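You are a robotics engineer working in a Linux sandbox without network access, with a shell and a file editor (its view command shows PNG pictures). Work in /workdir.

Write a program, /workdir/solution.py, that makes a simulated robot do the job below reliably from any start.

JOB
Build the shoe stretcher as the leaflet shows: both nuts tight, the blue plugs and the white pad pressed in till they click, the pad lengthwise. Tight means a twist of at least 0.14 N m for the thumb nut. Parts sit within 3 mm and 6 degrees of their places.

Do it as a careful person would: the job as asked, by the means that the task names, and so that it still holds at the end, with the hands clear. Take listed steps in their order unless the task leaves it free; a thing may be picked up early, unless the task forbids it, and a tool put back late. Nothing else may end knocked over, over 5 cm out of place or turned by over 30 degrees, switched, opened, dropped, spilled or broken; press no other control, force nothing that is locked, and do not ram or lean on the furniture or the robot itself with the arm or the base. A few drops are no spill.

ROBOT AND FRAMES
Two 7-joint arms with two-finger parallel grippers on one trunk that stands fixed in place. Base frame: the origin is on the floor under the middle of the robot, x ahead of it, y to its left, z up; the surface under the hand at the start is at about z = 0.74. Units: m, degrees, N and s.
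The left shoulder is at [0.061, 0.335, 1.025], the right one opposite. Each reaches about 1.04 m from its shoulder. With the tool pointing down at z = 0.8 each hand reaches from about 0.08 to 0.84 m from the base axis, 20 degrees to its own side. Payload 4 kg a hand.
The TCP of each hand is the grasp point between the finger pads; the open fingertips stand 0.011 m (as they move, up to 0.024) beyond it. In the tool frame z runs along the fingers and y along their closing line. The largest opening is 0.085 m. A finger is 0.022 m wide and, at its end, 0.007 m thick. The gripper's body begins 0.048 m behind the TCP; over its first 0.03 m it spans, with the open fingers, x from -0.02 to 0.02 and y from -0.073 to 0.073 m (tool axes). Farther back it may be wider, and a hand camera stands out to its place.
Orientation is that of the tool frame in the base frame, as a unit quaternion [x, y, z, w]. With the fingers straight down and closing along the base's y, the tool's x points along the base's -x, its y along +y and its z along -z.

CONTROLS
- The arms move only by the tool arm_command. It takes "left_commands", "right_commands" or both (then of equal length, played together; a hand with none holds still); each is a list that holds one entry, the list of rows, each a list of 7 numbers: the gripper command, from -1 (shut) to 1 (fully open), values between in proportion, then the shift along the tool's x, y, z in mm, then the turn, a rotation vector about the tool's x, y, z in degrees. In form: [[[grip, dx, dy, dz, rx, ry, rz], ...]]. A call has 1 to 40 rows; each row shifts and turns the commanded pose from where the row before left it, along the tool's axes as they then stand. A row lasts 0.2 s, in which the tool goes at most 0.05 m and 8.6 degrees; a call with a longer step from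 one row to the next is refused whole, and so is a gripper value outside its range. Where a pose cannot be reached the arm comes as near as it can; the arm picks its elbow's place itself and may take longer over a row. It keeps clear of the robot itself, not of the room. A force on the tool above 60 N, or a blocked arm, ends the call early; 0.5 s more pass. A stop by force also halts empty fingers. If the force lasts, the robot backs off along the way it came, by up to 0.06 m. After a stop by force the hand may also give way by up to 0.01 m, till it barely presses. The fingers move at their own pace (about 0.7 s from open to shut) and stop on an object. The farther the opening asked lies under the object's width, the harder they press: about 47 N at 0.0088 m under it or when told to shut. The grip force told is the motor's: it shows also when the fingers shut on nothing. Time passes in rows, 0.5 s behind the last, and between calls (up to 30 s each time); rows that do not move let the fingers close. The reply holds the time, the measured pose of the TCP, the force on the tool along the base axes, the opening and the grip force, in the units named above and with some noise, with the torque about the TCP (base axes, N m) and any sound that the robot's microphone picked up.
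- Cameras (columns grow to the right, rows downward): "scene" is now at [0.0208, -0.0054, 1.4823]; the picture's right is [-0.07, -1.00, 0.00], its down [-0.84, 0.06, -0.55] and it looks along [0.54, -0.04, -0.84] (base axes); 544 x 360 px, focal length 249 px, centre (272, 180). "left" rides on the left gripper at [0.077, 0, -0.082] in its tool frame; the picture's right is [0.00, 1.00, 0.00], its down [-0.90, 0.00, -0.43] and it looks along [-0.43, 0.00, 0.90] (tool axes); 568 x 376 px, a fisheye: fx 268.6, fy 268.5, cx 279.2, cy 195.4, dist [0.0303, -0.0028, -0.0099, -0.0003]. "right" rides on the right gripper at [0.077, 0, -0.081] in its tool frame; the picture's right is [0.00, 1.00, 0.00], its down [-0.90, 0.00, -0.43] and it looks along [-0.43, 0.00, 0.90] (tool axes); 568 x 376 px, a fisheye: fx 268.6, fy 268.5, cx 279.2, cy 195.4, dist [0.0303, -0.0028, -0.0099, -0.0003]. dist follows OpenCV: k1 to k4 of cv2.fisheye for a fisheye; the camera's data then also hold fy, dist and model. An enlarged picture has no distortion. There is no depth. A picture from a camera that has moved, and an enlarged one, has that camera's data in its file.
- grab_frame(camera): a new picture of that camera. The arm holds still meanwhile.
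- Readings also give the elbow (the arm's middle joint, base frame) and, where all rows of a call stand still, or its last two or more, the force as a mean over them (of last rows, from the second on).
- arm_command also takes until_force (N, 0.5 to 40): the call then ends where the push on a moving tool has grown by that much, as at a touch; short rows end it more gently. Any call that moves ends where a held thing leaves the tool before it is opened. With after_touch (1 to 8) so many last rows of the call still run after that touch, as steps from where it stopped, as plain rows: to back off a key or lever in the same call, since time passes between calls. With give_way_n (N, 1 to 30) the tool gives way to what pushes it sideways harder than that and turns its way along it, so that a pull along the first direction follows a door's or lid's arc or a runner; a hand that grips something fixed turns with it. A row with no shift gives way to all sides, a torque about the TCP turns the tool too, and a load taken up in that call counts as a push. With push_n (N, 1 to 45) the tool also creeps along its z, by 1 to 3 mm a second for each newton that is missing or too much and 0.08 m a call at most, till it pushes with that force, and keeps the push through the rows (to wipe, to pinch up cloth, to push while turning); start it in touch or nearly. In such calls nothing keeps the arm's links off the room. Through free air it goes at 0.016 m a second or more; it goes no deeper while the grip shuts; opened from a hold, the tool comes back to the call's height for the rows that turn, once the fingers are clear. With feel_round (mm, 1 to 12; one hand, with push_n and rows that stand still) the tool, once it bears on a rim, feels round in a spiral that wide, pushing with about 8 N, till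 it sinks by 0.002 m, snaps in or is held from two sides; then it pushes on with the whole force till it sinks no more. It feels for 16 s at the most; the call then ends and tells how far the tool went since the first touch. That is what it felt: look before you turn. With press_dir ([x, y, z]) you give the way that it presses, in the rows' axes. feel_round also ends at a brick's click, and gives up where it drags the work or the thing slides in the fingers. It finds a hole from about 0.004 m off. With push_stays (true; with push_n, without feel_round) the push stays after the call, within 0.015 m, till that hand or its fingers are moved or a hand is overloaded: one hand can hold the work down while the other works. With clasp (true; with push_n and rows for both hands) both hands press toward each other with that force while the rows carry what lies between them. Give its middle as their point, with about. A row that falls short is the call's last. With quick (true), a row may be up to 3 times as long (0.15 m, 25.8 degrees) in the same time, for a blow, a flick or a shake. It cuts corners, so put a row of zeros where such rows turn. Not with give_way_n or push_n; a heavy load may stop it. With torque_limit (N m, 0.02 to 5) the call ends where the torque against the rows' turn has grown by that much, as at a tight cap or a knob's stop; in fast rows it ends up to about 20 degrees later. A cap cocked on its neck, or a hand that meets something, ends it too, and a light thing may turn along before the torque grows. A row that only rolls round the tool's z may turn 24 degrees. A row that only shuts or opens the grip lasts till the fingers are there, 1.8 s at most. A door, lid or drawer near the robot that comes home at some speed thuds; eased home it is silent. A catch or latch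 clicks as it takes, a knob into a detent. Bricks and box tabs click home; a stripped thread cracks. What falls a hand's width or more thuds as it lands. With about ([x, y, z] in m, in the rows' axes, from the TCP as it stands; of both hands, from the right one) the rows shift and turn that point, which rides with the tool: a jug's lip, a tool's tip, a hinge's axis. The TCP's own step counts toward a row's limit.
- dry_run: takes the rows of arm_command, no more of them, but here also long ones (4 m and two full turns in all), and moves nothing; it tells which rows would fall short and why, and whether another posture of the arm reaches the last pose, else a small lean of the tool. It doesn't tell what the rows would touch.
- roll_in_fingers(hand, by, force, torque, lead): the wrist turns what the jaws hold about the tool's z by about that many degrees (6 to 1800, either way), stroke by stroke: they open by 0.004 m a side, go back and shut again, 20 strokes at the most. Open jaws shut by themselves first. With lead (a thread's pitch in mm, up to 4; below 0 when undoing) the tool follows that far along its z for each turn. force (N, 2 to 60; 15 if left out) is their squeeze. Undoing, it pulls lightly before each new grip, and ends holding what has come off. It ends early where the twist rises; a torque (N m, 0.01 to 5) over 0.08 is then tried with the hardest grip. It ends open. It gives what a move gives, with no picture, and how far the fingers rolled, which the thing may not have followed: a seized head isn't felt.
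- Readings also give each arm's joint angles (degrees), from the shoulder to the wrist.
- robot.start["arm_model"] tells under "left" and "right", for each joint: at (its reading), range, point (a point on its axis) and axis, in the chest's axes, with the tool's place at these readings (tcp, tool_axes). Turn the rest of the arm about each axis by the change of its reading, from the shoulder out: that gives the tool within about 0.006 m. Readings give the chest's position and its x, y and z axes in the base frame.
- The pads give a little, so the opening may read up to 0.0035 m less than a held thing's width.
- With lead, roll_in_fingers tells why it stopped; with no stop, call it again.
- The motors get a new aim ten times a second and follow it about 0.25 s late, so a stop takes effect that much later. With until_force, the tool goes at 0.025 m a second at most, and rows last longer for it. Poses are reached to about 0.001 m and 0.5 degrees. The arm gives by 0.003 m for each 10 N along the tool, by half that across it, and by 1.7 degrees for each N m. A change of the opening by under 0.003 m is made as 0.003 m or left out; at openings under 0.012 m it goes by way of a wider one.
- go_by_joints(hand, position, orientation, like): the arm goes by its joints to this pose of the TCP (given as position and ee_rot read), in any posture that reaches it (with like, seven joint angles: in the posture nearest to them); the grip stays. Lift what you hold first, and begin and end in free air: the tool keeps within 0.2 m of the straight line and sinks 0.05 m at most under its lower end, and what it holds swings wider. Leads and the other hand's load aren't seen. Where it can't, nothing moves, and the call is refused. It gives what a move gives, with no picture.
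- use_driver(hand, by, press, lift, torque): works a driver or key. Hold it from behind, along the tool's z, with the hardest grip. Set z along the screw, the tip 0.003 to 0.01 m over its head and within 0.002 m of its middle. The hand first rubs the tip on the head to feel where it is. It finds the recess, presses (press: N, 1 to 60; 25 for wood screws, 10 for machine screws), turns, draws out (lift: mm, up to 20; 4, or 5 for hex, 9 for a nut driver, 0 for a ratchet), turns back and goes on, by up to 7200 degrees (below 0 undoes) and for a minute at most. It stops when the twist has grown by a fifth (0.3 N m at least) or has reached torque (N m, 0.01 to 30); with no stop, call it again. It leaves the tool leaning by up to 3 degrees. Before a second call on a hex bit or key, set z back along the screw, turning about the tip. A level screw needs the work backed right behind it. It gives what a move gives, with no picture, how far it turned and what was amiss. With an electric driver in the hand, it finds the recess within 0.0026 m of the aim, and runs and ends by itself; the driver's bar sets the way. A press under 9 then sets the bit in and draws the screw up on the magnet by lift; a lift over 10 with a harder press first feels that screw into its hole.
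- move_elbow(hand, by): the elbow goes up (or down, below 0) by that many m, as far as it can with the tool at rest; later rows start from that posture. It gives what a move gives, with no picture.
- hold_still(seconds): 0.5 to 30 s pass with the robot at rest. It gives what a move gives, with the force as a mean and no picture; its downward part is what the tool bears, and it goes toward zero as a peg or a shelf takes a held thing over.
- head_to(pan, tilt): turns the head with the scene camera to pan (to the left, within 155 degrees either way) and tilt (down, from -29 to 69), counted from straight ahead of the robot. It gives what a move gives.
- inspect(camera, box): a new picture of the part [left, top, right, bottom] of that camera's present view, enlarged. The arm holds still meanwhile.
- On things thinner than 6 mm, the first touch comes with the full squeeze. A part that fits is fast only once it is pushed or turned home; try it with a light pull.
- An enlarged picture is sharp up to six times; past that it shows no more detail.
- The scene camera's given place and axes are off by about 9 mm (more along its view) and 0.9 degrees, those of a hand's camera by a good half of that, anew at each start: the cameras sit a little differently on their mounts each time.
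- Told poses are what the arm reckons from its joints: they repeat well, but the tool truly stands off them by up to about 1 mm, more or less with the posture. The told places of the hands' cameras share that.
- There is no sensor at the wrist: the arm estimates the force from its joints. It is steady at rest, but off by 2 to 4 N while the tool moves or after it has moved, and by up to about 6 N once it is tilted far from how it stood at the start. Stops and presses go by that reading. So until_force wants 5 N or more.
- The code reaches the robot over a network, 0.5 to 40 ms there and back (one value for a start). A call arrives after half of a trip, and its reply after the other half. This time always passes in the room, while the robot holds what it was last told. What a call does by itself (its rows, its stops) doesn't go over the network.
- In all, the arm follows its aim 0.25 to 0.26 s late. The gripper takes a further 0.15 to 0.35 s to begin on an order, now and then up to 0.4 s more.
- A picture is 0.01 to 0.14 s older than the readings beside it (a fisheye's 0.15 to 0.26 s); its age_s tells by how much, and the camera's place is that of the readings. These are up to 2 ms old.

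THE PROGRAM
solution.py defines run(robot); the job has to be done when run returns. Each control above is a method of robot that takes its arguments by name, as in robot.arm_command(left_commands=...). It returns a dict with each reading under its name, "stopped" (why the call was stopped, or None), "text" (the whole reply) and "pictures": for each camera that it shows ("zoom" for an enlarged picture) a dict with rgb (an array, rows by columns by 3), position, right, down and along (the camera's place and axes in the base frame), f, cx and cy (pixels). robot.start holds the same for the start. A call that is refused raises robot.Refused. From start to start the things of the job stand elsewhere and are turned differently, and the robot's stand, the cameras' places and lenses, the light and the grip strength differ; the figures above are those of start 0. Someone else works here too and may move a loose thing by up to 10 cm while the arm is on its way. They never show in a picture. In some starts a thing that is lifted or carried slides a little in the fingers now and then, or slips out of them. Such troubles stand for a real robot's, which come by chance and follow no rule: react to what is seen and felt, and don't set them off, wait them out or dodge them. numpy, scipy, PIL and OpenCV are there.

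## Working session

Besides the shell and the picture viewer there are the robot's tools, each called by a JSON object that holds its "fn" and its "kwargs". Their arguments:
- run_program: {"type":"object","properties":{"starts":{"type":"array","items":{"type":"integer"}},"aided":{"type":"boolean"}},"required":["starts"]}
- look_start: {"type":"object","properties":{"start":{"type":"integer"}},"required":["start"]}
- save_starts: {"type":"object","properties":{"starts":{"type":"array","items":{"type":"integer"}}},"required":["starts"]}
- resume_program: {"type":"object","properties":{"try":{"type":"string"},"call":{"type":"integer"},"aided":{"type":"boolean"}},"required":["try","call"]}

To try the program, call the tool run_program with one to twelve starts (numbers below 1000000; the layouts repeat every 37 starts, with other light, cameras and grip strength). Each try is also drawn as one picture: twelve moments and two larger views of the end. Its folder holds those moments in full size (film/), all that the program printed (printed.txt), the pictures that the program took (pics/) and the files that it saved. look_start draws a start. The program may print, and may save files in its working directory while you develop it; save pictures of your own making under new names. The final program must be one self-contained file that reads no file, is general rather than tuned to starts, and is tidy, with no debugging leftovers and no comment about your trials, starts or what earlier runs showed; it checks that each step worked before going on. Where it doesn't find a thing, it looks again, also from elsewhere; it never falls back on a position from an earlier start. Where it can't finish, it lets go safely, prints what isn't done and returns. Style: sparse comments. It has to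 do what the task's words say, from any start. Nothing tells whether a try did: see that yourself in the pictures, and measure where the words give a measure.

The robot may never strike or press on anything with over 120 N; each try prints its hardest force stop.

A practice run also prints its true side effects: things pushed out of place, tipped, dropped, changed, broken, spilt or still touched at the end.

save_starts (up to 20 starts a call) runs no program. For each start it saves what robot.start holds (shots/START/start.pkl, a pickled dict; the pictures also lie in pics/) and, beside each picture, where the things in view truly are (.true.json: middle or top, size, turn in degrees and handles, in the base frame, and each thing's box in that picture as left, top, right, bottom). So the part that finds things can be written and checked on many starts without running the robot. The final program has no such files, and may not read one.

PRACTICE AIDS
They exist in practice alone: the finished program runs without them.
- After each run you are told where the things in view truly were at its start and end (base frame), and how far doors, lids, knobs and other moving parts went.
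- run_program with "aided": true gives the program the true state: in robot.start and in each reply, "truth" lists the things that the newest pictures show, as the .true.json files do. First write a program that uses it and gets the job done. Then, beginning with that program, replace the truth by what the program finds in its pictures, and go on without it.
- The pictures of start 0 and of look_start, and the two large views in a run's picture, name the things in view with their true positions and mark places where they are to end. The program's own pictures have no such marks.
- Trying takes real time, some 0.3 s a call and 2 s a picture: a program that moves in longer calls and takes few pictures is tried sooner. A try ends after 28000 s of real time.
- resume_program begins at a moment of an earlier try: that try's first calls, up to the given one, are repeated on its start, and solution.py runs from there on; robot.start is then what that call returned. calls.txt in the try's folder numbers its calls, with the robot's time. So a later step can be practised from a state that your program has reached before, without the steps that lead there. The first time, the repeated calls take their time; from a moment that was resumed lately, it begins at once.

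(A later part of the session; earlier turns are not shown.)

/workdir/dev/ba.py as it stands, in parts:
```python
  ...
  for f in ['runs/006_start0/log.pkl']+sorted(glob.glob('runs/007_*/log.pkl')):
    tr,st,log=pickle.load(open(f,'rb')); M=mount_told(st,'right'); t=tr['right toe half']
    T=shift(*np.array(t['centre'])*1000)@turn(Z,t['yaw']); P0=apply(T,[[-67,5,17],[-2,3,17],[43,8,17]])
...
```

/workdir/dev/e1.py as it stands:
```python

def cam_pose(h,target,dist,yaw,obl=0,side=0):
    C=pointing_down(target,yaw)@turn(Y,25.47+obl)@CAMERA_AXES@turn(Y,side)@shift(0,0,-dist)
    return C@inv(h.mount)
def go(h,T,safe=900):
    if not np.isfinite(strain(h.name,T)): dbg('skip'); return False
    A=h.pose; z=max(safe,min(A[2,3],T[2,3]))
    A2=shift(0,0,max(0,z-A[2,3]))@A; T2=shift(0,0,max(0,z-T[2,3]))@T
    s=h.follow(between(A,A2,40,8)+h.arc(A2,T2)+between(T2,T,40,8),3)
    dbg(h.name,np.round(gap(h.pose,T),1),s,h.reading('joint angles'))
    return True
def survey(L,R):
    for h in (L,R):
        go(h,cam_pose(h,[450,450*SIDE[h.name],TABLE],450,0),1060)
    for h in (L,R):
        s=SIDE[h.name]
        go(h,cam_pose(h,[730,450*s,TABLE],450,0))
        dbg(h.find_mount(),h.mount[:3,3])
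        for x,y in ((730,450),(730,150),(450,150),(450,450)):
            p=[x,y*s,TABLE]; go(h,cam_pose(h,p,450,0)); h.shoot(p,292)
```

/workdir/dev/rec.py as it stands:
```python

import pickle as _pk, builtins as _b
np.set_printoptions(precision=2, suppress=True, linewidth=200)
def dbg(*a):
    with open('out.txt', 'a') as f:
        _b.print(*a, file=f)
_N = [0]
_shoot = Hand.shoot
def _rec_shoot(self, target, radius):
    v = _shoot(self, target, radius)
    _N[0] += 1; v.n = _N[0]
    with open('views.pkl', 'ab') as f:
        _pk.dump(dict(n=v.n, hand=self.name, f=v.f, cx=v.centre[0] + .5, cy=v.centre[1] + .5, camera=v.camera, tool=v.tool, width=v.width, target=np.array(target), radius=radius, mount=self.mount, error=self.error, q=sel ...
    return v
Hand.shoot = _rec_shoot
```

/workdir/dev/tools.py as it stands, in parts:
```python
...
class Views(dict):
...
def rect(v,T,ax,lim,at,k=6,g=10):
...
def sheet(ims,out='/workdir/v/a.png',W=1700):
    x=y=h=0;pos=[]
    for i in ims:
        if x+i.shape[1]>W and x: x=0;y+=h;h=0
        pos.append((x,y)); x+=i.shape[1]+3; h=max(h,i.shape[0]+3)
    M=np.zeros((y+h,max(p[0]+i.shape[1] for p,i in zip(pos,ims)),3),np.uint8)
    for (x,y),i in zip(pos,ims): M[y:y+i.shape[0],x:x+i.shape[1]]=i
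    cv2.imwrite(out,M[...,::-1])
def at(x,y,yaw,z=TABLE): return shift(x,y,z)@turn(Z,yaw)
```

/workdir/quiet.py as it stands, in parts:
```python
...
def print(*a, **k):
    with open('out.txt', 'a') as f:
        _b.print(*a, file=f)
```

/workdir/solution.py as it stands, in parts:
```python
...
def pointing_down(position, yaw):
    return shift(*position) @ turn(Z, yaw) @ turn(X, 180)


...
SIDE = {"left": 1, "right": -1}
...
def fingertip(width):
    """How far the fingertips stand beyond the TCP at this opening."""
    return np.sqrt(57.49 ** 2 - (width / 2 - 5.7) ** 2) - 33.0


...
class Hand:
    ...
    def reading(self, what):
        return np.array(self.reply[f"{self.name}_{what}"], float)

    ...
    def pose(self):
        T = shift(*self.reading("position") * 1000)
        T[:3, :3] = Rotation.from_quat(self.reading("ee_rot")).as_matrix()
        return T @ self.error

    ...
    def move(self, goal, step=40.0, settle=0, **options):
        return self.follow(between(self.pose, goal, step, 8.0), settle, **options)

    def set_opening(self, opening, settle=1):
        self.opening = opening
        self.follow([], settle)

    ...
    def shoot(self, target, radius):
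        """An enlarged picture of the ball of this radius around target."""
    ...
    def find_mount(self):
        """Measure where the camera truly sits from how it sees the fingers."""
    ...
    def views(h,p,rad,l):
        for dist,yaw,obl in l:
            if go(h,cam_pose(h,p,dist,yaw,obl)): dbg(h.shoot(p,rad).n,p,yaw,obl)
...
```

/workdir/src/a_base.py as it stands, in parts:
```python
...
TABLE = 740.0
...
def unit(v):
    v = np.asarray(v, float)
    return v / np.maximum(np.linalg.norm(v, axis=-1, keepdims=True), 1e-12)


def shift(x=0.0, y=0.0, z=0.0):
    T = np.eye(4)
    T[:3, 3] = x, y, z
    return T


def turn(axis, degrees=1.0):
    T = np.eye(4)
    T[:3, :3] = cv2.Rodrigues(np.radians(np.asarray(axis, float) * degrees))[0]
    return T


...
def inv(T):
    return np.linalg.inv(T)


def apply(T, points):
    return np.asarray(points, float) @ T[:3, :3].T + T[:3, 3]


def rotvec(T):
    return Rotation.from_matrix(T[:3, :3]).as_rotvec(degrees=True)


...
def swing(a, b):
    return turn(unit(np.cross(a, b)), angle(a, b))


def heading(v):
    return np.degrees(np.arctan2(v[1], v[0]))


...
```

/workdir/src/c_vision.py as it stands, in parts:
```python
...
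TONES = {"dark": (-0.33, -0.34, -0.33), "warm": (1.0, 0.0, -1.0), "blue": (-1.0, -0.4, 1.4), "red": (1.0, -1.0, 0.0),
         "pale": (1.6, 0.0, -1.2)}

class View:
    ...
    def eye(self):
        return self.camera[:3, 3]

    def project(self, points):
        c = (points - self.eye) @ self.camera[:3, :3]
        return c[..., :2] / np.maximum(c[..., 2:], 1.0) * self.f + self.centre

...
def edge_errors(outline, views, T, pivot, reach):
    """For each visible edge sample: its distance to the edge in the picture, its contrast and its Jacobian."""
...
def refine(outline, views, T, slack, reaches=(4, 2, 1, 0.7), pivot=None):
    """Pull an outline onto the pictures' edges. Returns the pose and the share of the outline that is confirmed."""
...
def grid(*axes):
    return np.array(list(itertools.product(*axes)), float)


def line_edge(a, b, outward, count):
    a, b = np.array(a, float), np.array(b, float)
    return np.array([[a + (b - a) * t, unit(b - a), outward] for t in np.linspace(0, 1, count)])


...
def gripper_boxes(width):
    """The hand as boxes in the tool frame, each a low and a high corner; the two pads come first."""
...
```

View /workdir/v/a.png

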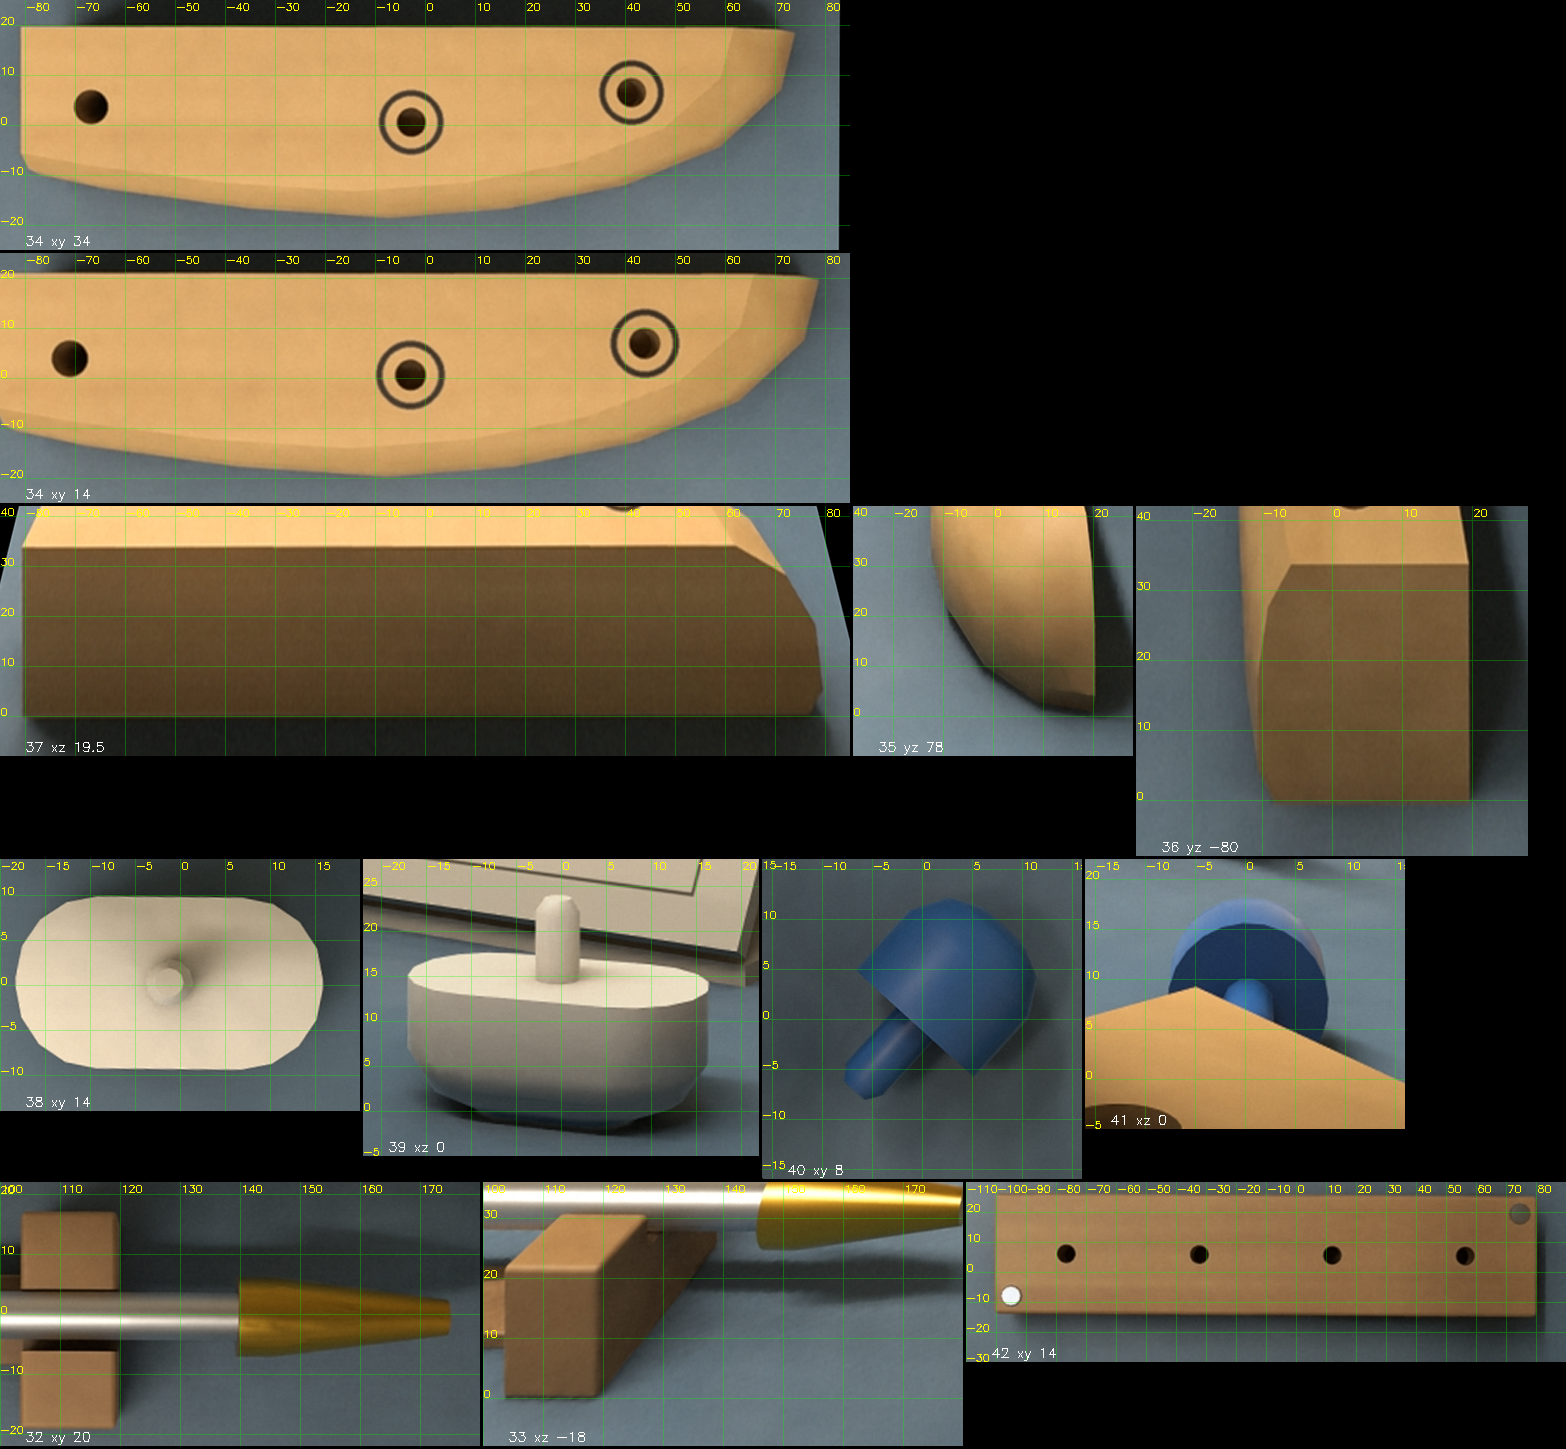

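View /workdir/v/b.png

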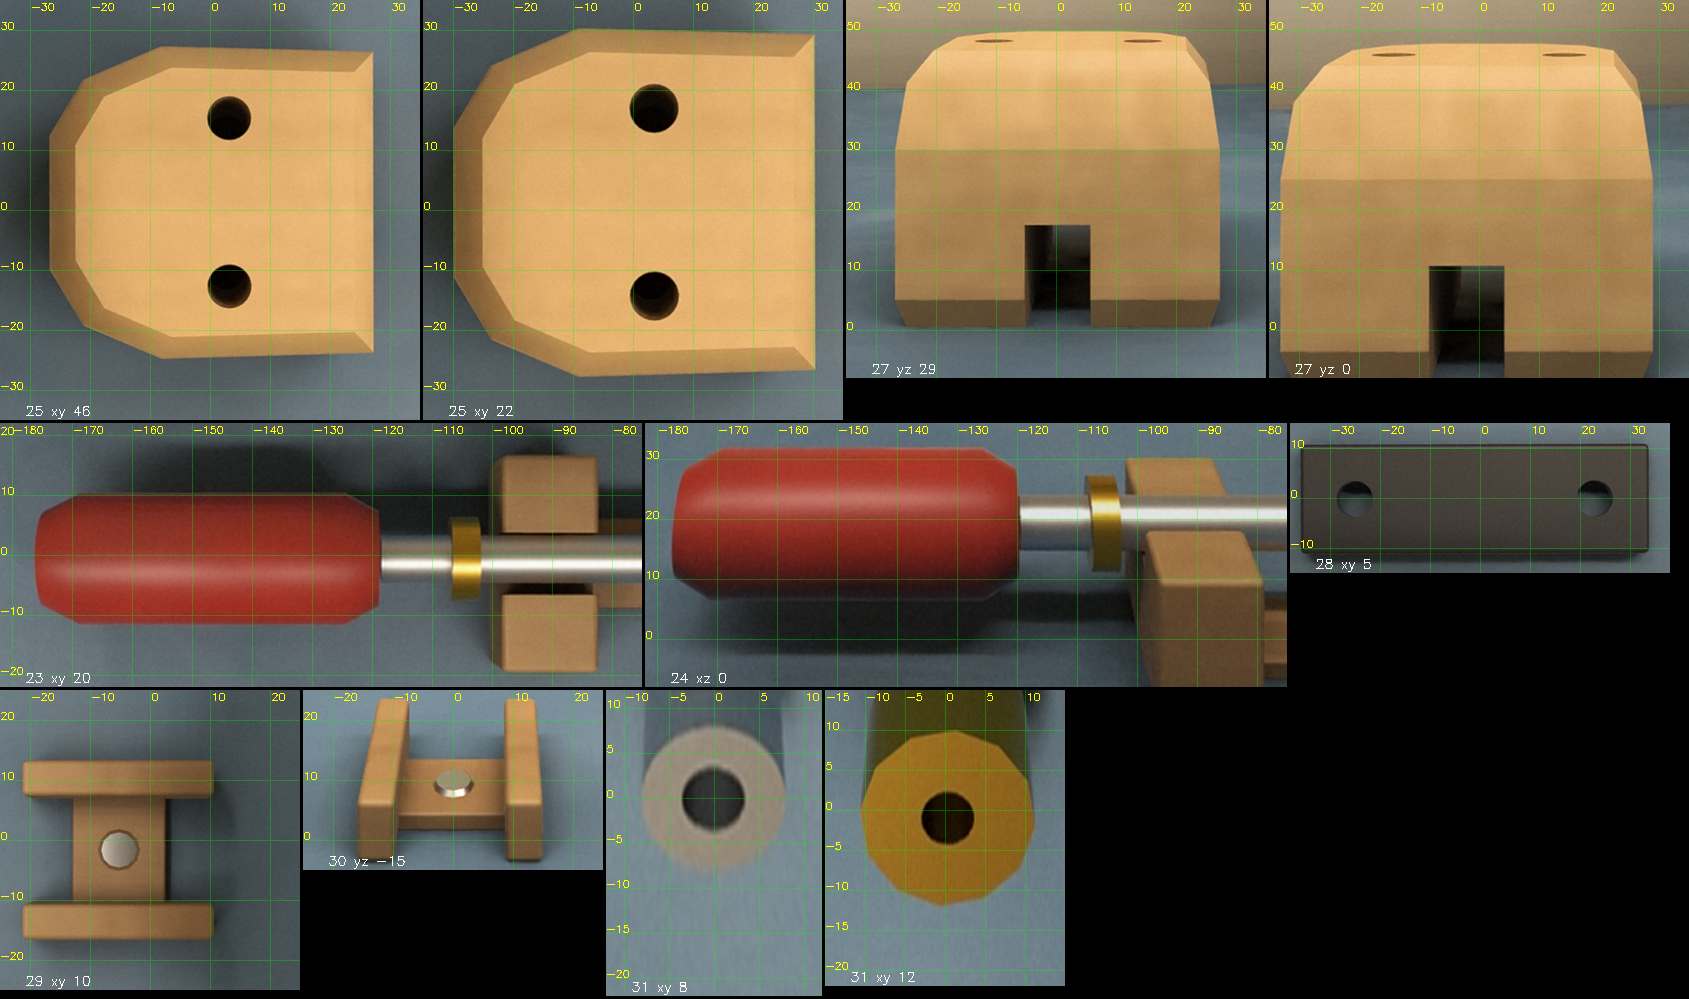

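```bash
cd /workdir
cat > src/d_shapes.py <<'EOF'
# ---------------------------------------------------------------- shapes

def ray_span(planes, eye, points):
    """Where the rays from eye (0) to points (1) enter and leave a convex body."""
    rate = (points - eye) @ planes[:, :3].T
    with np.errstate(divide="ignore", invalid="ignore"):
        t = -(planes[:, :3] @ eye + planes[:, 3]) / rate
    return np.where(rate < 0, t, 0).max(1), np.where(rate >= 0, t, np.inf).min(1)


def behind_boxes(boxes, eye, points):
    t = (boxes[:, :, None] - eye) / (points - eye + 1e-9)
    enter, leave = t.min(1).max(2), t.max(1).min(2)
    return ((enter < leave) & (enter < 1) & (leave > 0)).any(0)


class Solid:
    """A convex body. With a tone, its silhouette is looked for in pictures."""

    def __init__(self, points, tone=None):
        hull = ConvexHull(points)
        self.tone, self.corners, self.faces = tone, hull.points[hull.vertices], hull.points[hull.simplices]
        self.planes = np.unique(hull.equations.round(4), axis=0)
        folds = [(i, j, np.delete(hull.simplices[i], k)) for i, row in enumerate(hull.neighbors) for k, j in enumerate(row)
                 if i < j and not np.allclose(hull.equations[i], hull.equations[j], atol=1e-4)]
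        self.sides = np.array([hull.equations[[i, j]] for i, j, _ in folds])
        self.ends = np.array([hull.points[ends] for _, _, ends in folds])

    def rim(self, eye, spacing):
        facing = self.sides @ np.append(eye, 1) > 0
        on_rim = facing[:, 0] != facing[:, 1]
        ends, outward = self.ends[on_rim], unit(self.sides[on_rim, :, :3].sum(1))
        run = ends[:, 1] - ends[:, 0]
        across = np.cross(run, unit(ends[:, 0] - eye))
        seen = np.append(0, np.cumsum(np.linalg.norm(across, axis=1) + 1e-6))
        place = np.interp(np.arange(spacing / 2, seen[-1], spacing), seen, np.arange(len(seen)))
        k = place.astype(int)
        outward = unit(across) * np.sign((across * outward).sum(1))[:, None]
        return np.stack([ends[k, 0] + run[k] * (place - k)[:, None], unit(run[k]), outward[k]], 1)

    def surface(self, spacing):
        points = []
        for a, b, c in self.faces:
            n = int(max(np.linalg.norm(b - a), np.linalg.norm(c - a)) / spacing) + 1
            u, v = np.nonzero(np.add.outer(np.arange(n + 1), np.arange(n + 1)) <= n)
            points.append(a + np.outer(u / n, b - a) + np.outer(v / n, c - a))
        points = np.concatenate([self.corners, *points])
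        return points[np.unique((points / spacing).round(), axis=0, return_index=True)[1]]


def circle(radius, count):
    a = np.arange(count) * 2 * np.pi / count
    return radius * np.column_stack([np.cos(a), np.sin(a)])


def block(x, y, z, tone=None):
    return Solid(grid(x, y, z), tone)


def loft(outline, levels, tone=None, T=np.eye(4)):
    """A solid from an outline scaled at each level (height, x scale, y scale)."""
    return Solid(apply(T, [(x * sx, y * sy, z) for z, sx, sy in levels for x, y in outline]), tone)


def lathe(profile, tone=None, T=np.eye(4), sides=20):
    return loft(circle(1, sides), [(z, r, r) for z, r in profile], tone, T)


def round_mark(tone, centre, radius, count=20, facing=1, hollow=False):
    out = np.column_stack([circle(1, count), np.zeros(count)])
    return tone, np.stack([centre + radius * out, np.cross(Z, out), -out if hollow else out], 1), Z * facing


def path_mark(tone, corners, z, spacing):
    """Edges along a counterclockwise path on an upward face."""
    lines = []
    for a, b in itertools.pairwise(np.array([(x, y, z) for x, y in corners], float)):
        along, count = unit(b - a), int(np.linalg.norm(b - a) / spacing) + 2
        lines.append(line_edge(a + 2 * along, b - 2 * along, np.cross(along, Z), count))
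    return tone, np.concatenate(lines), Z


class Shape:
    """`rests` are the faces it can lie on, the usual one first; `spins` are the turns about z that leave it the same."""

    def __init__(self, name, solids, marks=(), rests=(-Z,), spacing=3.0, spins=(0,)):
        self.name, self.solids, self.marks, self.spacing, self.spins = name, solids, marks, spacing, spins
        self.corners = np.concatenate([solid.corners for solid in solids])
        self.centre = (self.corners.min(0) + self.corners.max(0)) / 2
        self.radius = np.linalg.norm(self.corners - self.centre, axis=1).max()
        self.cloud = np.concatenate([solid.surface(3 if self.radius < 200 else 12) for solid in solids])
        self.rests = [self.lying_on(unit(down)) for down in rests]

    def lying_on(self, down):
        T = (turn(X, 180) if down[2] > 0.999 else swing(down, -Z)) @ shift(*-self.centre)
        return shift(0, 0, -apply(T, self.corners)[:, 2].min()) @ T

    def edges(self, eye):
        """What can be seen from eye, in the shape's frame, as (tone, samples)."""
        found = [(solid.tone, solid.rim(eye, self.spacing), solid) for solid in self.solids if solid.tone]
        found += [(tone, edges, None) for tone, edges, facing in self.marks if unit(eye - edges[0, 0]) @ facing > 0.25]
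        groups = {}
        for tone, edges, owner in found:
            for solid in self.solids:
                if solid is not owner and len(self.solids) > 1:
                    enter, leave = ray_span(solid.planes, eye, edges[:, 0] + 0.7 * edges[:, 2])
                    edges = edges[(enter > leave) | ((enter > 0.995) & (owner is None))]
            groups.setdefault(tone, []).append(edges)
        return [(tone, np.concatenate(edges)) for tone, edges in groups.items()]


ROUND = tuple(range(0, 360, 30))
STUD_X, STUD_Y, STUD_TOP, DECK = 66.0, 24.0, 62.0, 5.0
SOCKETS = ((64.0, 3.0), (108.0, -3.0))


def make_bar():
    pins = [lathe([(4, 3), (top - 2, 3), (top, 1.8)], T=shift(x, y * side), sides=10)
            for x, y, top in ((STUD_X, STUD_Y, STUD_TOP), (106, 24, 18), (-73, 14, 30)) for side in (1, -1)]
    forks = [block((x - 4.5, x + 4.5), (-7.5, 7.5), (4, 25)) for x in (-128, 93.5)]
    return Shape("stretcher bar", [block((-135, 55), (-20, 20), (0, DECK)), block((55, 135), (-34, 34), (0, DECK))] + pins + forks,
                 [path_mark("warm", [(55.2, -21), (55.2, -33.8), (134.8, -33.8), (134.8, 33.8), (55.2, 33.8), (55.2, 21)], 4.8, 3),
                  path_mark("warm", [(54, 19.8), (-134.8, 19.8)], 4.8, 5), path_mark("warm", [(-134.8, -19.8), (54, -19.8)], 4.8, 5),
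                  path_mark("warm", [(-134.8, 19.8), (-134.8, -19.8)], 4.8, 2)])


def make_spindle():
    T = turn(Y, 90)
    return Shape("spindle", [lathe([(-175.5, 8), (-169.5, 11), (-125.5, 11), (-119.5, 8)], "red", T),
                             lathe([(-106.5, 7), (-101.5, 7)], "warm", T), lathe([(-119.5, 4), (140.5, 4)], None, T, 10),
                             lathe([(140.5, 6.4), (144, 6.4), (175.5, 2.7)], "warm", T)], rests=[(0.022, 0, -1)])


def make_toe(name, side):
    outline = [(0, 0), (0, 30), (40, 36.8), (72, 39), (98, 37), (123, 32), (143, 24), (156, 12), (160, 0)]
    levels = [(0, 0.985, 0.935), (5, 1, 1), (19, 0.99, 1), (28, 0.953, 0.955), (34, 0.89, 0.85)]
    marks = [round_mark("dark", [0, 0, 34], 3.55, 30), round_mark("dark", [0, 0, 0], 3.55, facing=-1)]
    for x, y in SOCKETS:
        marks += [round_mark("dark", [x, y * side, 34], 6.5), round_mark("dark", [x, y * side, 34], 2.9, 12)]
    return Shape(name, [loft([(x, y * side) for x, y in outline], levels, "warm", shift(-14, -16 * side))], marks,
                 rests=[-Z, -Y * side, Z, (-0.069, side, 0), -X], spacing=5)


def make_heel():
    outline = [(x, y * side) for x, y in ((29, 27), (-9.5, 28), (-23.5, 22), (-29, 12)) for side in (1, -1)]
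    levels = [(z, s, s) for z, s in ((0, 0.95), (5, 1), (30, 1), (40, 0.93), (46, 0.8))]
    marks = [round_mark("dark", [0, y, z], 3.6, 24, facing) for y in (14, -14) for z, facing in ((46, 1), (0, -1))]
    return Shape("heel block", [loft(outline, levels, "warm", shift(-2.5))], marks,
                 rests=[-Z, Z, X, (0.026, 1, 0), (0.026, -1, 0), -X])


def make_ring(name, radius, height, bore):
    marks = [round_mark(tone, [0, 0, z], r, count, facing) for z, facing in ((height, 1), (0, -1))
             for tone, r, count in (("pale", radius, 36), ("dark", bore, 18))]
    return Shape(name, [lathe([(0, radius), (height, radius)], sides=24)], marks, spins=ROUND)


def make_pad():
    quarter = ((17, 0), (16.3, 4.2), (14, 7.4), (11.3, 8.9), (7.8, 9.5))
    outline = [(x * sx, y * sy) for x, y in quarter for sx in (1, -1) for sy in (1, -1)]
    levels = [(z, s, s) for z, s in ((0, 1), (8, 1), (12, 0.87), (14.5, 0.6))]
    return Shape("instep pad", [loft(outline, levels, "pale"), lathe(STEM, "pale")], rests=[Z, Y, -Y], spacing=1.5, spins=(0, 180))


STEM = [(-9, 1.4), (-7, 2.5), (0, 2.5)]
BAR, SPINDLE, HEEL, PAD = make_bar(), make_spindle(), make_heel(), make_pad()
LEFT_TOE, RIGHT_TOE = make_toe("left toe half", 1), make_toe("right toe half", -1)
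SPACER, NUT = make_ring("spacer ring", 8, 8, 3.6), make_ring("thumb nut", 10.75, 12, 3.3)
PLATE = Shape("link plate", [block((-10.9, 10.9), (-34.9, 34.9), (0, 4.8), "dark")], spacing=2.5, spins=(0, 180))
PLUG = Shape("pressure plug", [lathe([(0, 8), (8, 8), (11.3, 6.2), (13, 3)], "blue"), lathe(STEM, "blue")],
             rests=[X], spacing=1.2, spins=ROUND)
RACK = Shape("rack", [block((-88, 88), (-19.5, 19.5), (0, 18), "warm")], spacing=6, spins=(0, 180))
CRADLE = Shape("cradle", [block((-16, 16), y, (0, 10), "warm") for y in ((-15, -9), (9, 15))], spacing=2, spins=(0, 180))
REST = Shape("spindle rest", [block((x - 8, x + 8), (-18, 18), (0, 21)) for x in (-93, 111)] + [block((-93, 111), (-7, 7), (0, 4))])
LEAFLET = Shape("leaflet", [Solid([(x, y, z) for x, z in ((0, 0), (96, 265), (193, 0)) for y in (-210, 210)])],
                [("pale", np.concatenate([line_edge((0, -205, 0), (0, 205, 0), -X, 40)]
                                         + [line_edge((2, y, 5), (33, y, 90), Y * y / 210, 12) for y in (-210, 210)]), unit([-1, 0, 1]))])


class Thing:
    def __init__(self, shape, pose):
        self.shape, self.pose = shape, pose

    @property
    def centre(self):
        return apply(self.pose, self.shape.centre)

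    @property
    def cloud(self):
        return apply(self.pose, self.shape.cloud)

    def hides(self, eye, points):
        back = inv(self.pose)
        spans = [ray_span(solid.planes, apply(back, eye), apply(back, points)) for solid in self.shape.solids]
        return np.any([(enter < leave) & (enter < 1) for enter, leave in spans], 0)


def outline_of(shape, screens=()):
    """The outline of a shape as far as the fingers and the things in `screens` leave it visible."""
    def outline(view, T):
        back, boxes = inv(view.tool), gripper_boxes(view.width)[:11]
        groups = []
        for tone, edges in shape.edges(apply(inv(T), view.eye)):
            points = apply(T, edges[:, 0] + edges[:, 2])
            hidden = behind_boxes(boxes, apply(back, view.eye), apply(back, points))
            for thing in screens:
                hidden |= thing.hides(view.eye, points)
            groups.append((tone, edges[~hidden]))
        return groups
    return outline


EOF
cat >> dev/tools.py <<'EOF'
def overlay(v,items,crop=None,size=420,screens=()):
    im=v.rgb
    if crop is None: x0=y0=0; k=size/568
    else:
        u=v.project(apply(items[0][1],items[0][0].corners)); c=(u.min(0)+u.max(0))/2; h=min(np.ptp(u,axis=0).max()/2*crop,284); c=np.clip(c,h,568-h); x0,y0=c-h; k=size/2/h
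    im=cv2.warpAffine(im,np.array([[k,0,-x0*k],[0,k,-y0*k]]),(size,size),flags=cv2.INTER_CUBIC)
    for sh,T in items:
        for tone,e in outline_of(sh,screens)(v,T):
            for u in v.project(apply(T,e[:,0])): cv2.circle(im,tuple(((u-[x0,y0])*k*16).round().astype(int)),10,(0,255,0) if tone!='dark' else (255,0,255),-1,cv2.LINE_AA,4)
    cv2.putText(im,str(getattr(v,'n','')),(3,14),0,0.5,(255,255,0))
    return im
EOF
cat > /tmp/g.py <<'EOF'
import time; t0=time.time()
exec(open('dev/tools.py').read()); print('load',time.time()-t0)
V=Views('runs/008_start0'); ims=[]
def f(n,sh,x,y,yaw,dz=0,slack=(20,20,3,0.3,0.3,10)):
    v=V[n]; T0=at(x,y,yaw,TABLE+dz)@sh.rests[0]; t0=time.time()
    T,s=refine(outline_of(sh),[v],T0,slack,(4,3,2,1,0.7))
    e,c,_,_=edge_errors(outline_of(sh),[v],T,T[:3,3],1)
    print(n,sh.name,round(s,2),apply(T,sh.centre)-apply(T0,sh.centre),rotvec(T@inv(T0)),'err %.2f %.2f c %.2f t %.2f'%(np.median(e),np.median(abs(e)),np.median(c),time.time()-t0))
    ims.append(overlay(v,[(sh,T)],1.15,335))
for n in (15,16,17,20,21): f(n,BAR,427,10,-33)
f(23,SPINDLE,616,0,-90,12,(5,5,5,2,2,2)); f(25,HEEL,822,349,174); f(26,HEEL,822,349,174); f(28,PLATE,769,158,4)
f(31,NUT,402,406,0); f(31,SPACER,406,332,0)
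for n in (34,35,37): f(n,RIGHT_TOE,499,-352,-93)
f(38,PAD,761,-145,-87); f(39,PAD,761,-145,-87); f(40,PLUG,574,-221,48); f(42,RACK,610,-476,0); f(29,CRADLE,685,238,0); f(5,LEAFLET,920,27,-13,slack=(30,30,1,.1,.1,10))
sheet(ims)
EOF
python3 /tmp/g.py
```

```text
load 0.4709908962249756
15 stretcher bar 0.92 [-0.75 -1.25 -0.45] [0.05 0.05 0.19] err 0.00 0.03 c 0.20 t 0.02
16 stretcher bar 0.91 [ 0.52 -1.16 -0.61] [0.04 0.01 0.26] err 0.00 0.07 c 0.19 t 0.02
17 stretcher bar 0.92 [-0.66 -0.52 -0.65] [ 0.04 -0.03  0.3 ] err 0.00 0.07 c 0.19 t 0.01
20 stretcher bar 0.83 [-1.07 -1.09 -0.37] [ 0.02 -0.01  0.31] err 0.00 0.03 c 0.21 t 0.01
21 stretcher bar 1.0 [ 0.26 -1.29 -0.18] [0.  0.  0.2] err 0.00 0.03 c 0.18 t 0.01
23 spindle 0.96 [-0.28 -0.42 -5.06] [-0.91  0.19  0.1 ] err -0.03 0.03 c 0.58 t 0.01
25 heel block 1.0 [-0.47 -1.31  0.19] [-0.05 -0.52  0.1 ] err 0.00 0.07 c 0.50 t 0.01
26 heel block 0.91 [ 0.35 -0.08 -0.49] [-0.03 -0.04  0.08] err 0.00 0.07 c 0.52 t 0.01
28 link plate 0.88 [ 0.08 -1.13 -0.14] [0.   0.   0.16] err 0.00 0.03 c 0.48 t 0.01
31 thumb nut 1.0 [ 0.25 -0.72  0.03] [-0.11 -0.03  0.06] err 0.00 0.07 c 1.21 t 0.01
31 spacer ring 1.0 [-0.11 -1.52 -0.69] [-0.01  0.    0.  ] err 0.00 0.03 c 0.45 t 0.01
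34 right toe half 0.95 [0.53 1.09 1.46] [-0.11  0.11  0.14] err -0.03 0.17 c 0.71 t 0.01
35 right toe half 0.96 [ 0.83 -1.87  0.79] [-0.17 -0.05  0.31] err -0.03 0.10 c 0.51 t 0.01
37 right toe half 1.0 [1.2  0.79 0.78] [-0.26 -0.28  0.4 ] err -0.03 0.10 c 0.62 t 0.01
38 instep pad 1.0 [0.47 1.64 1.45] [ 0.  -0.  -0.2] err 0.03 0.03 c 0.57 t 0.01
39 instep pad 0.71 [2.48 0.94 0.47] [-0.22 -0.08 27.72] err 0.00 0.23 c 0.23 t 0.01
40 pressure plug 1.0 [-0.97 -0.76 -0.12] [ 0.02 -0.02  0.07] err -0.03 0.03 c 0.37 t 0.01
42 rack 1.0 [0.66 1.79 5.24] [ 0.02 -0.19 -0.08] err 0.07 0.11 c 0.50 t 0.01
29 cradle 0.99 [-0.41  0.37 -0.35] [0.02 0.   0.01] err -0.03 0.03 c 0.50 t 0.01
5 leaflet 0.19 [15.43  2.45 -0.02] [ 0.01  0.   -9.48] err -0.38 1.60 c 0.01 t 0.01
```

View /workdir/v/a.png

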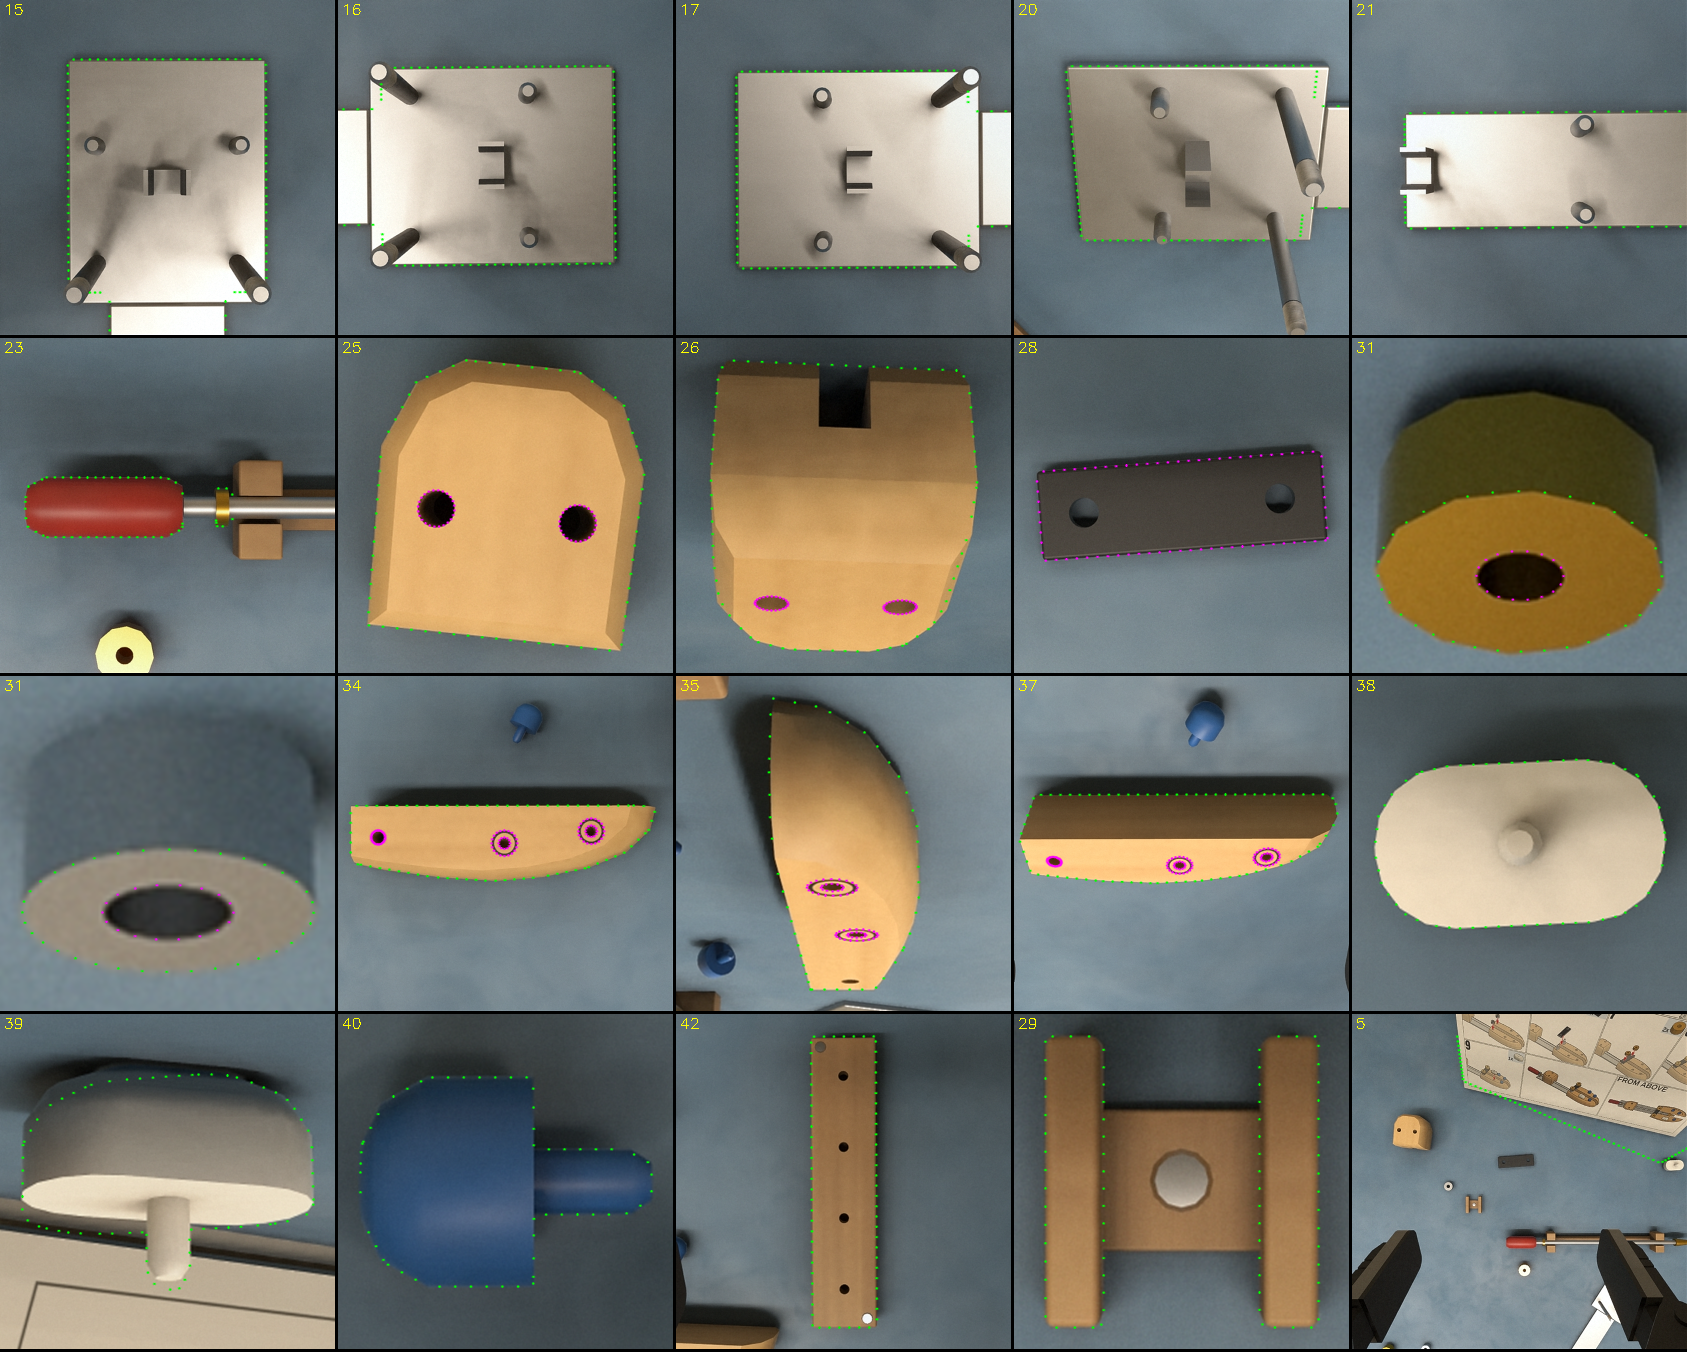

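```bash
cd /workdir; sed -i 's/(-135, 55), (-20/(-135, 51), (-20/; s/block((55, 135)/block((51, 135)/; s/55\.2/51.2/g; s/(54, 19.8)/(50, 19.8)/; s/(54, -19.8)/(50, -19.8)/; s/(-19.5, 19.5), (0, 18)/(-19.5, 19.5), (0, 22)/' src/d_shapes.py
sed -i 's/"pale": (1.6, 0.0, -1.2)}/"pale": (1.6, 0.0, -1.2), "light": (0.33, 0.34, 0.33)}/' src/c_vision.py
cat > /tmp/g.py <<'EOF'
exec(open('dev/tools.py').read())
V=Views('runs/008_start0'); vs=[]
for n in (15,16,17,18,20,21,22):
    v=V[n]; T,s=refine(outline_of(BAR),[v],at(427,9,-32.75),(20,20,1,0.1,0.1,10 if n<21 else 0.1),(4,3,2,1,0.7)); print(n,s,T[:3,3],heading(T[:3,0]))
    v.camera=inv(T)@v.camera; v.tool=inv(T)@v.tool; vs.append(v)
for x,y,z in ((66,24,62),(106,24,18),(-73,14,30)):
  for sd in (1,-1):
    sh=Shape('p',[lathe([(-3,3),(0,1.8)])],[round_mark('pale',[0,0,0],1.8)])
    T,s=refine(outline_of(sh),vs,shift(x,y*sd,z),(5,5,5,.01,.01,.01),(1.2,1,0.7,0.5)); print(T[:3,3],s)
I=np.eye(4)
sheet([rect(vs[5],I,'xy',((-140,-115),(-12,12)),25,14,5),rect(vs[6],I,'xz',((-140,-115),(0,30)),-7.5,12,5),rect(vs[1],I,'xy',((82,106),(-12,12)),25,14,5),rect(vs[3],I,'yz',((-14,14),(0,30)),89.5,12,5)])
EOF
python3 /tmp/g.py
```

```text
15 0.9791666666666666 [426.26   8.79 739.39] -32.81508235521385
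16 0.9894736842105263 [427.53   8.91 739.46] -32.77040888395143
17 0.9791666666666666 [426.33   9.51 739.47] -32.69854642155308
18 0.9518072289156626 [426.47   9.93 739.12] -32.76420052884818
20 0.9893617021276596 [425.93   8.93 739.69] -32.71961507857943
21 1.0 [427.28   8.73 739.81] -32.78071607563425
22 0.9795918367346939 [429.49  10.82 740.76] -32.776922262685616
[65.05 23.68 63.65] 0.8651685393258427
[ 65.02 -24.08  63.65] 0.91
[105.    23.93  18.42] 0.91
[105.   -23.93  18.44] 0.84
[-75.04  13.96  28.87] 0.9
[-75.02 -13.99  28.75] 0.975
```

View /workdir/v/a.png

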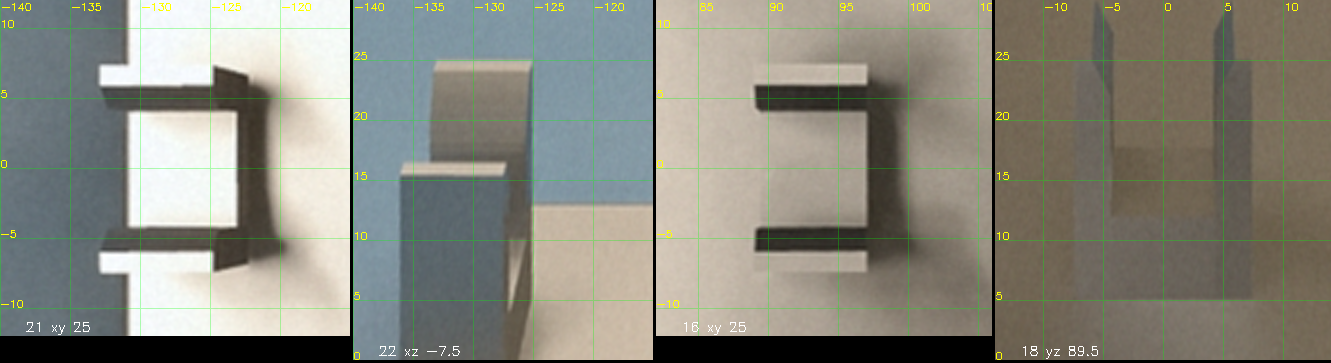

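```bash
cd /workdir
python3 - <<'EOF'
s=open('src/d_shapes.py').read()
s=s.replace("66.0, 24.0, 62.0, 5.0","65.0, 24.0, 62.0, 4.0").replace("(106, 24, 18), (-73, 14, 30)","(105, 24, 17), (-75, 14, 28)")
s=s.replace("block((x - 4.5, x + 4.5), (-7.5, 7.5), (4, 25)) for x in (-128, 93.5)","block((x - 4, x + 4), (-7.5, 7.5), (4, 24)) for x in (-129, 93)").replace(", 4.8, 3)",", 3.8, 3)").replace(", 4.8, 5)",", 3.8, 5)").replace(", 4.8, 2)",", 3.8, 2)")
open('src/d_shapes.py','w').write(s)
EOF
cat src/{a_base,b_kin,c_vision,d_shapes,f_hand}.py dev/rec.py dev/e1.py > solution.py; cat >> solution.py <<'EOF'
def say(h,tag):
    t=h.reply['text'].split('\n')
    dbg(tag,h.pose[:3,3],h.width,h.reading('force'),h.reading('torque'),[l for l in t if not l.startswith(('left_','right_','chest','head','clock','left joints','right joints'))])
def run(robot):
    L,R=Hand(robot,'left'),Hand(robot,'right')
    for h in (L,R):
        go(h,cam_pose(h,[450,450*SIDE[h.name],TABLE],450,0),1060)
        go(h,cam_pose(h,[730,450*SIDE[h.name],TABLE],450,0)); h.find_mount()
    T=pointing_down([450,60,850],0); go(L,T)
    p=apply(T,[40,0,-90])
    go(R,cam_pose(R,p,300,-90,-88),1000); R.shoot(p,130); dbg(L.pose.tolist())
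    T=pointing_down([450,60,850],-90); go(L,T,850)
    R.shoot(apply(T,[0,0,-90]),130); dbg(L.pose.tolist())
    L.set_opening(20,3); R.shoot(apply(T,[0,0,-90]),130)
    go(R,cam_pose(R,[450,-450,TABLE],450,0),1000)
    B=shift(426.7,9.3,TABLE)@turn(Z,-32.77)
    G=pointing_down([17,0,1.2+fingertip(40)],0)
    L.opening=60; go(L,shift(0,0,30)@B@G); L.move(B@G,3,until_force=6); say(L,'down')
    L.set_opening(0,3); say(L,'shut'); L.move(shift(0,0,25)@B@G,10,4); say(L,'up')
    L.shoot(apply(L.pose,[50,0,20]),70)
    B2=shift(420,0,TABLE)@turn(Z,-65)
    L.move(shift(0,0,25)@B2@G,20); L.move(shift(0,0,3)@B2@G,10); L.move(shift(0,0,-4)@B2@G,0.7,until_force=6); say(L,'set')
    L.set_opening(60); say(L,'open'); L.move(shift(0,0,80)@B2@G)
EOF
```

```text
(no output)
```

{"fn": "run_program", "kwargs": {"starts": [0]}}

```text
start 0: the program ran to its end; ended at 67 s after 34 calls; force stops 0; side effects: none; picture: runs/009_start0/film.png
truly, at the start (base frame, m): stretcher bar middle [0.427, 0.01, 0.771], turned -33.0 degrees; stretcher spindle middle [0.616, 0.0, 0.76], turned -90.0 degrees; left toe half middle [0.661, -0.275, 0.757], turned -86.0 degrees; right toe half middle [0.499, -0.352, 0.757], turned -93.0 degrees; heel block middle [0.822, 0.349, 0.763], turned 174.0 degrees; link plate middle [0.769, 0.158, 0.742], turned 4.0 degrees; spacer ring middle [0.72, 0.289, 0.744], turned -63.0 degrees; spacer ring middle [0.406, 0.332, 0.744], turned -111.0 degrees; thumb nut middle [0.402, 0.406, 0.746], turned 115.0 degrees; thumb nut middle [0.56, 0.142, 0.746], turned 176.0 degrees; pressure plug middle [0.777, -0.454, 0.748], turned -48.0 degrees; pressure plug middle [0.572, -0.223, 0.748], turned -42.0 degrees; pressure plug middle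 [0.565, -0.364, 0.748], turned -120.0 degrees; instep pad middle [0.761, -0.145, 0.752], turned -87.0 degrees
truly, at the end (base frame, m): stretcher bar middle [0.428, 0.011, 0.771], turned -33.0 degrees; stretcher spindle middle [0.616, 0.0, 0.76], turned -90.0 degrees; left toe half middle [0.661, -0.275, 0.757], turned -86.0 degrees; right toe half middle [0.499, -0.352, 0.757], turned -93.0 degrees; heel block middle [0.822, 0.349, 0.763], turned 174.0 degrees; link plate middle [0.769, 0.158, 0.742], turned 4.0 degrees; spacer ring middle [0.72, 0.289, 0.744], turned -63.0 degrees; spacer ring middle [0.406, 0.332, 0.744], turned -111.0 degrees; thumb nut middle [0.402, 0.406, 0.746], turned 115.0 degrees; thumb nut middle [0.56, 0.142, 0.746], turned 176.0 degrees; pressure plug middle [0.777, -0.454, 0.748], turned -48.0 degrees; pressure plug middle [0.572, -0.223, 0.748], turned -42.0 degrees; pressure plug middle [0.565, -0.364, 0.748], turned -120.0 degrees; instep pad middle [0.761, -0.145, 0.752], turned -87.0 degrees
```

```bash
cd /workdir; d=$(ls -d runs/* | tail -1); grep -v '^\[\[' $d/out.txt | tail -12; cat > /tmp/g.py <<EOF
exec(open('dev/tools.py').read())
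V=Views('$d'); P=[np.array(eval(l)) for l in open('$d/out.txt') if l.startswith('[[')]
F=turn(X,180)
sheet([rect(V[7],P[0]@F,'xz',((-70,120),(-30,210)),0,3,20),rect(V[8],P[1]@F,'yz',((-90,90),(-30,210)),15,3,20),rect(V[9],P[1]@F,'yz',((-90,90),(-30,210)),15,3,20)])
EOF
python3 /tmp/g.py
```

```text
right [0.6 0.2] None [ 20.9 -11.1  40.6 112.7  -1.7  52.   21.4]
right [0.8 0.3] None [  8.7  32.   41.6  67.7 -34.2  65.6  32.3]
left [3.  0.5] None [ 37.1  35.2   3.8  97.   -2.3  47.9 -32.8]
right [0.9 0.4] None [ 11.9  38.   31.8 107.4 -74.1  90.6 -33.3]
left [0.7 0.4] None [ 21.5  36.9 -20.3  96.4  16.   49.6  41.8]
right [1.3 0.2] None [ 15.1  -9.8  36.7 113.4  -4.8  50.6  24.4]
left [0.9 0.3] None [ 37.   43.6  -5.9  93.2   5.6  43.6 -12.7]
down [441.2   0.8 764.3] 59.6 [ 0.5 -0.7  1.5] [-0.01 -0.19  0.14] []
shut [442.5  -1.  767.9] 0.0 [ 0.5 -1.5  8.1] [0.2  0.08 0.09] []
up [440.    1.3 780.5] 0.0 [ 0.6 -0.4  0.2] [-0.05  0.16  0.08] ['stopped in row 3 (left hand): the held thing left the tool; the commanded pose is now the measured one']
set [427.4 -15.7 768. ] 0.0 [ 0.7 -0.4  2.5] [ 0.05 -0.02 -0.05] ["stopped in row 6 (left hand): the force on the tool changed by as much as was asked; the commanded pose now lies on the row's line, as far along as the tool got"]
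open [427.2 -15.5 768. ] 60.0 [ 0.9 -0.2  1.1] [ 0.02  0.04 -0.04] []
```

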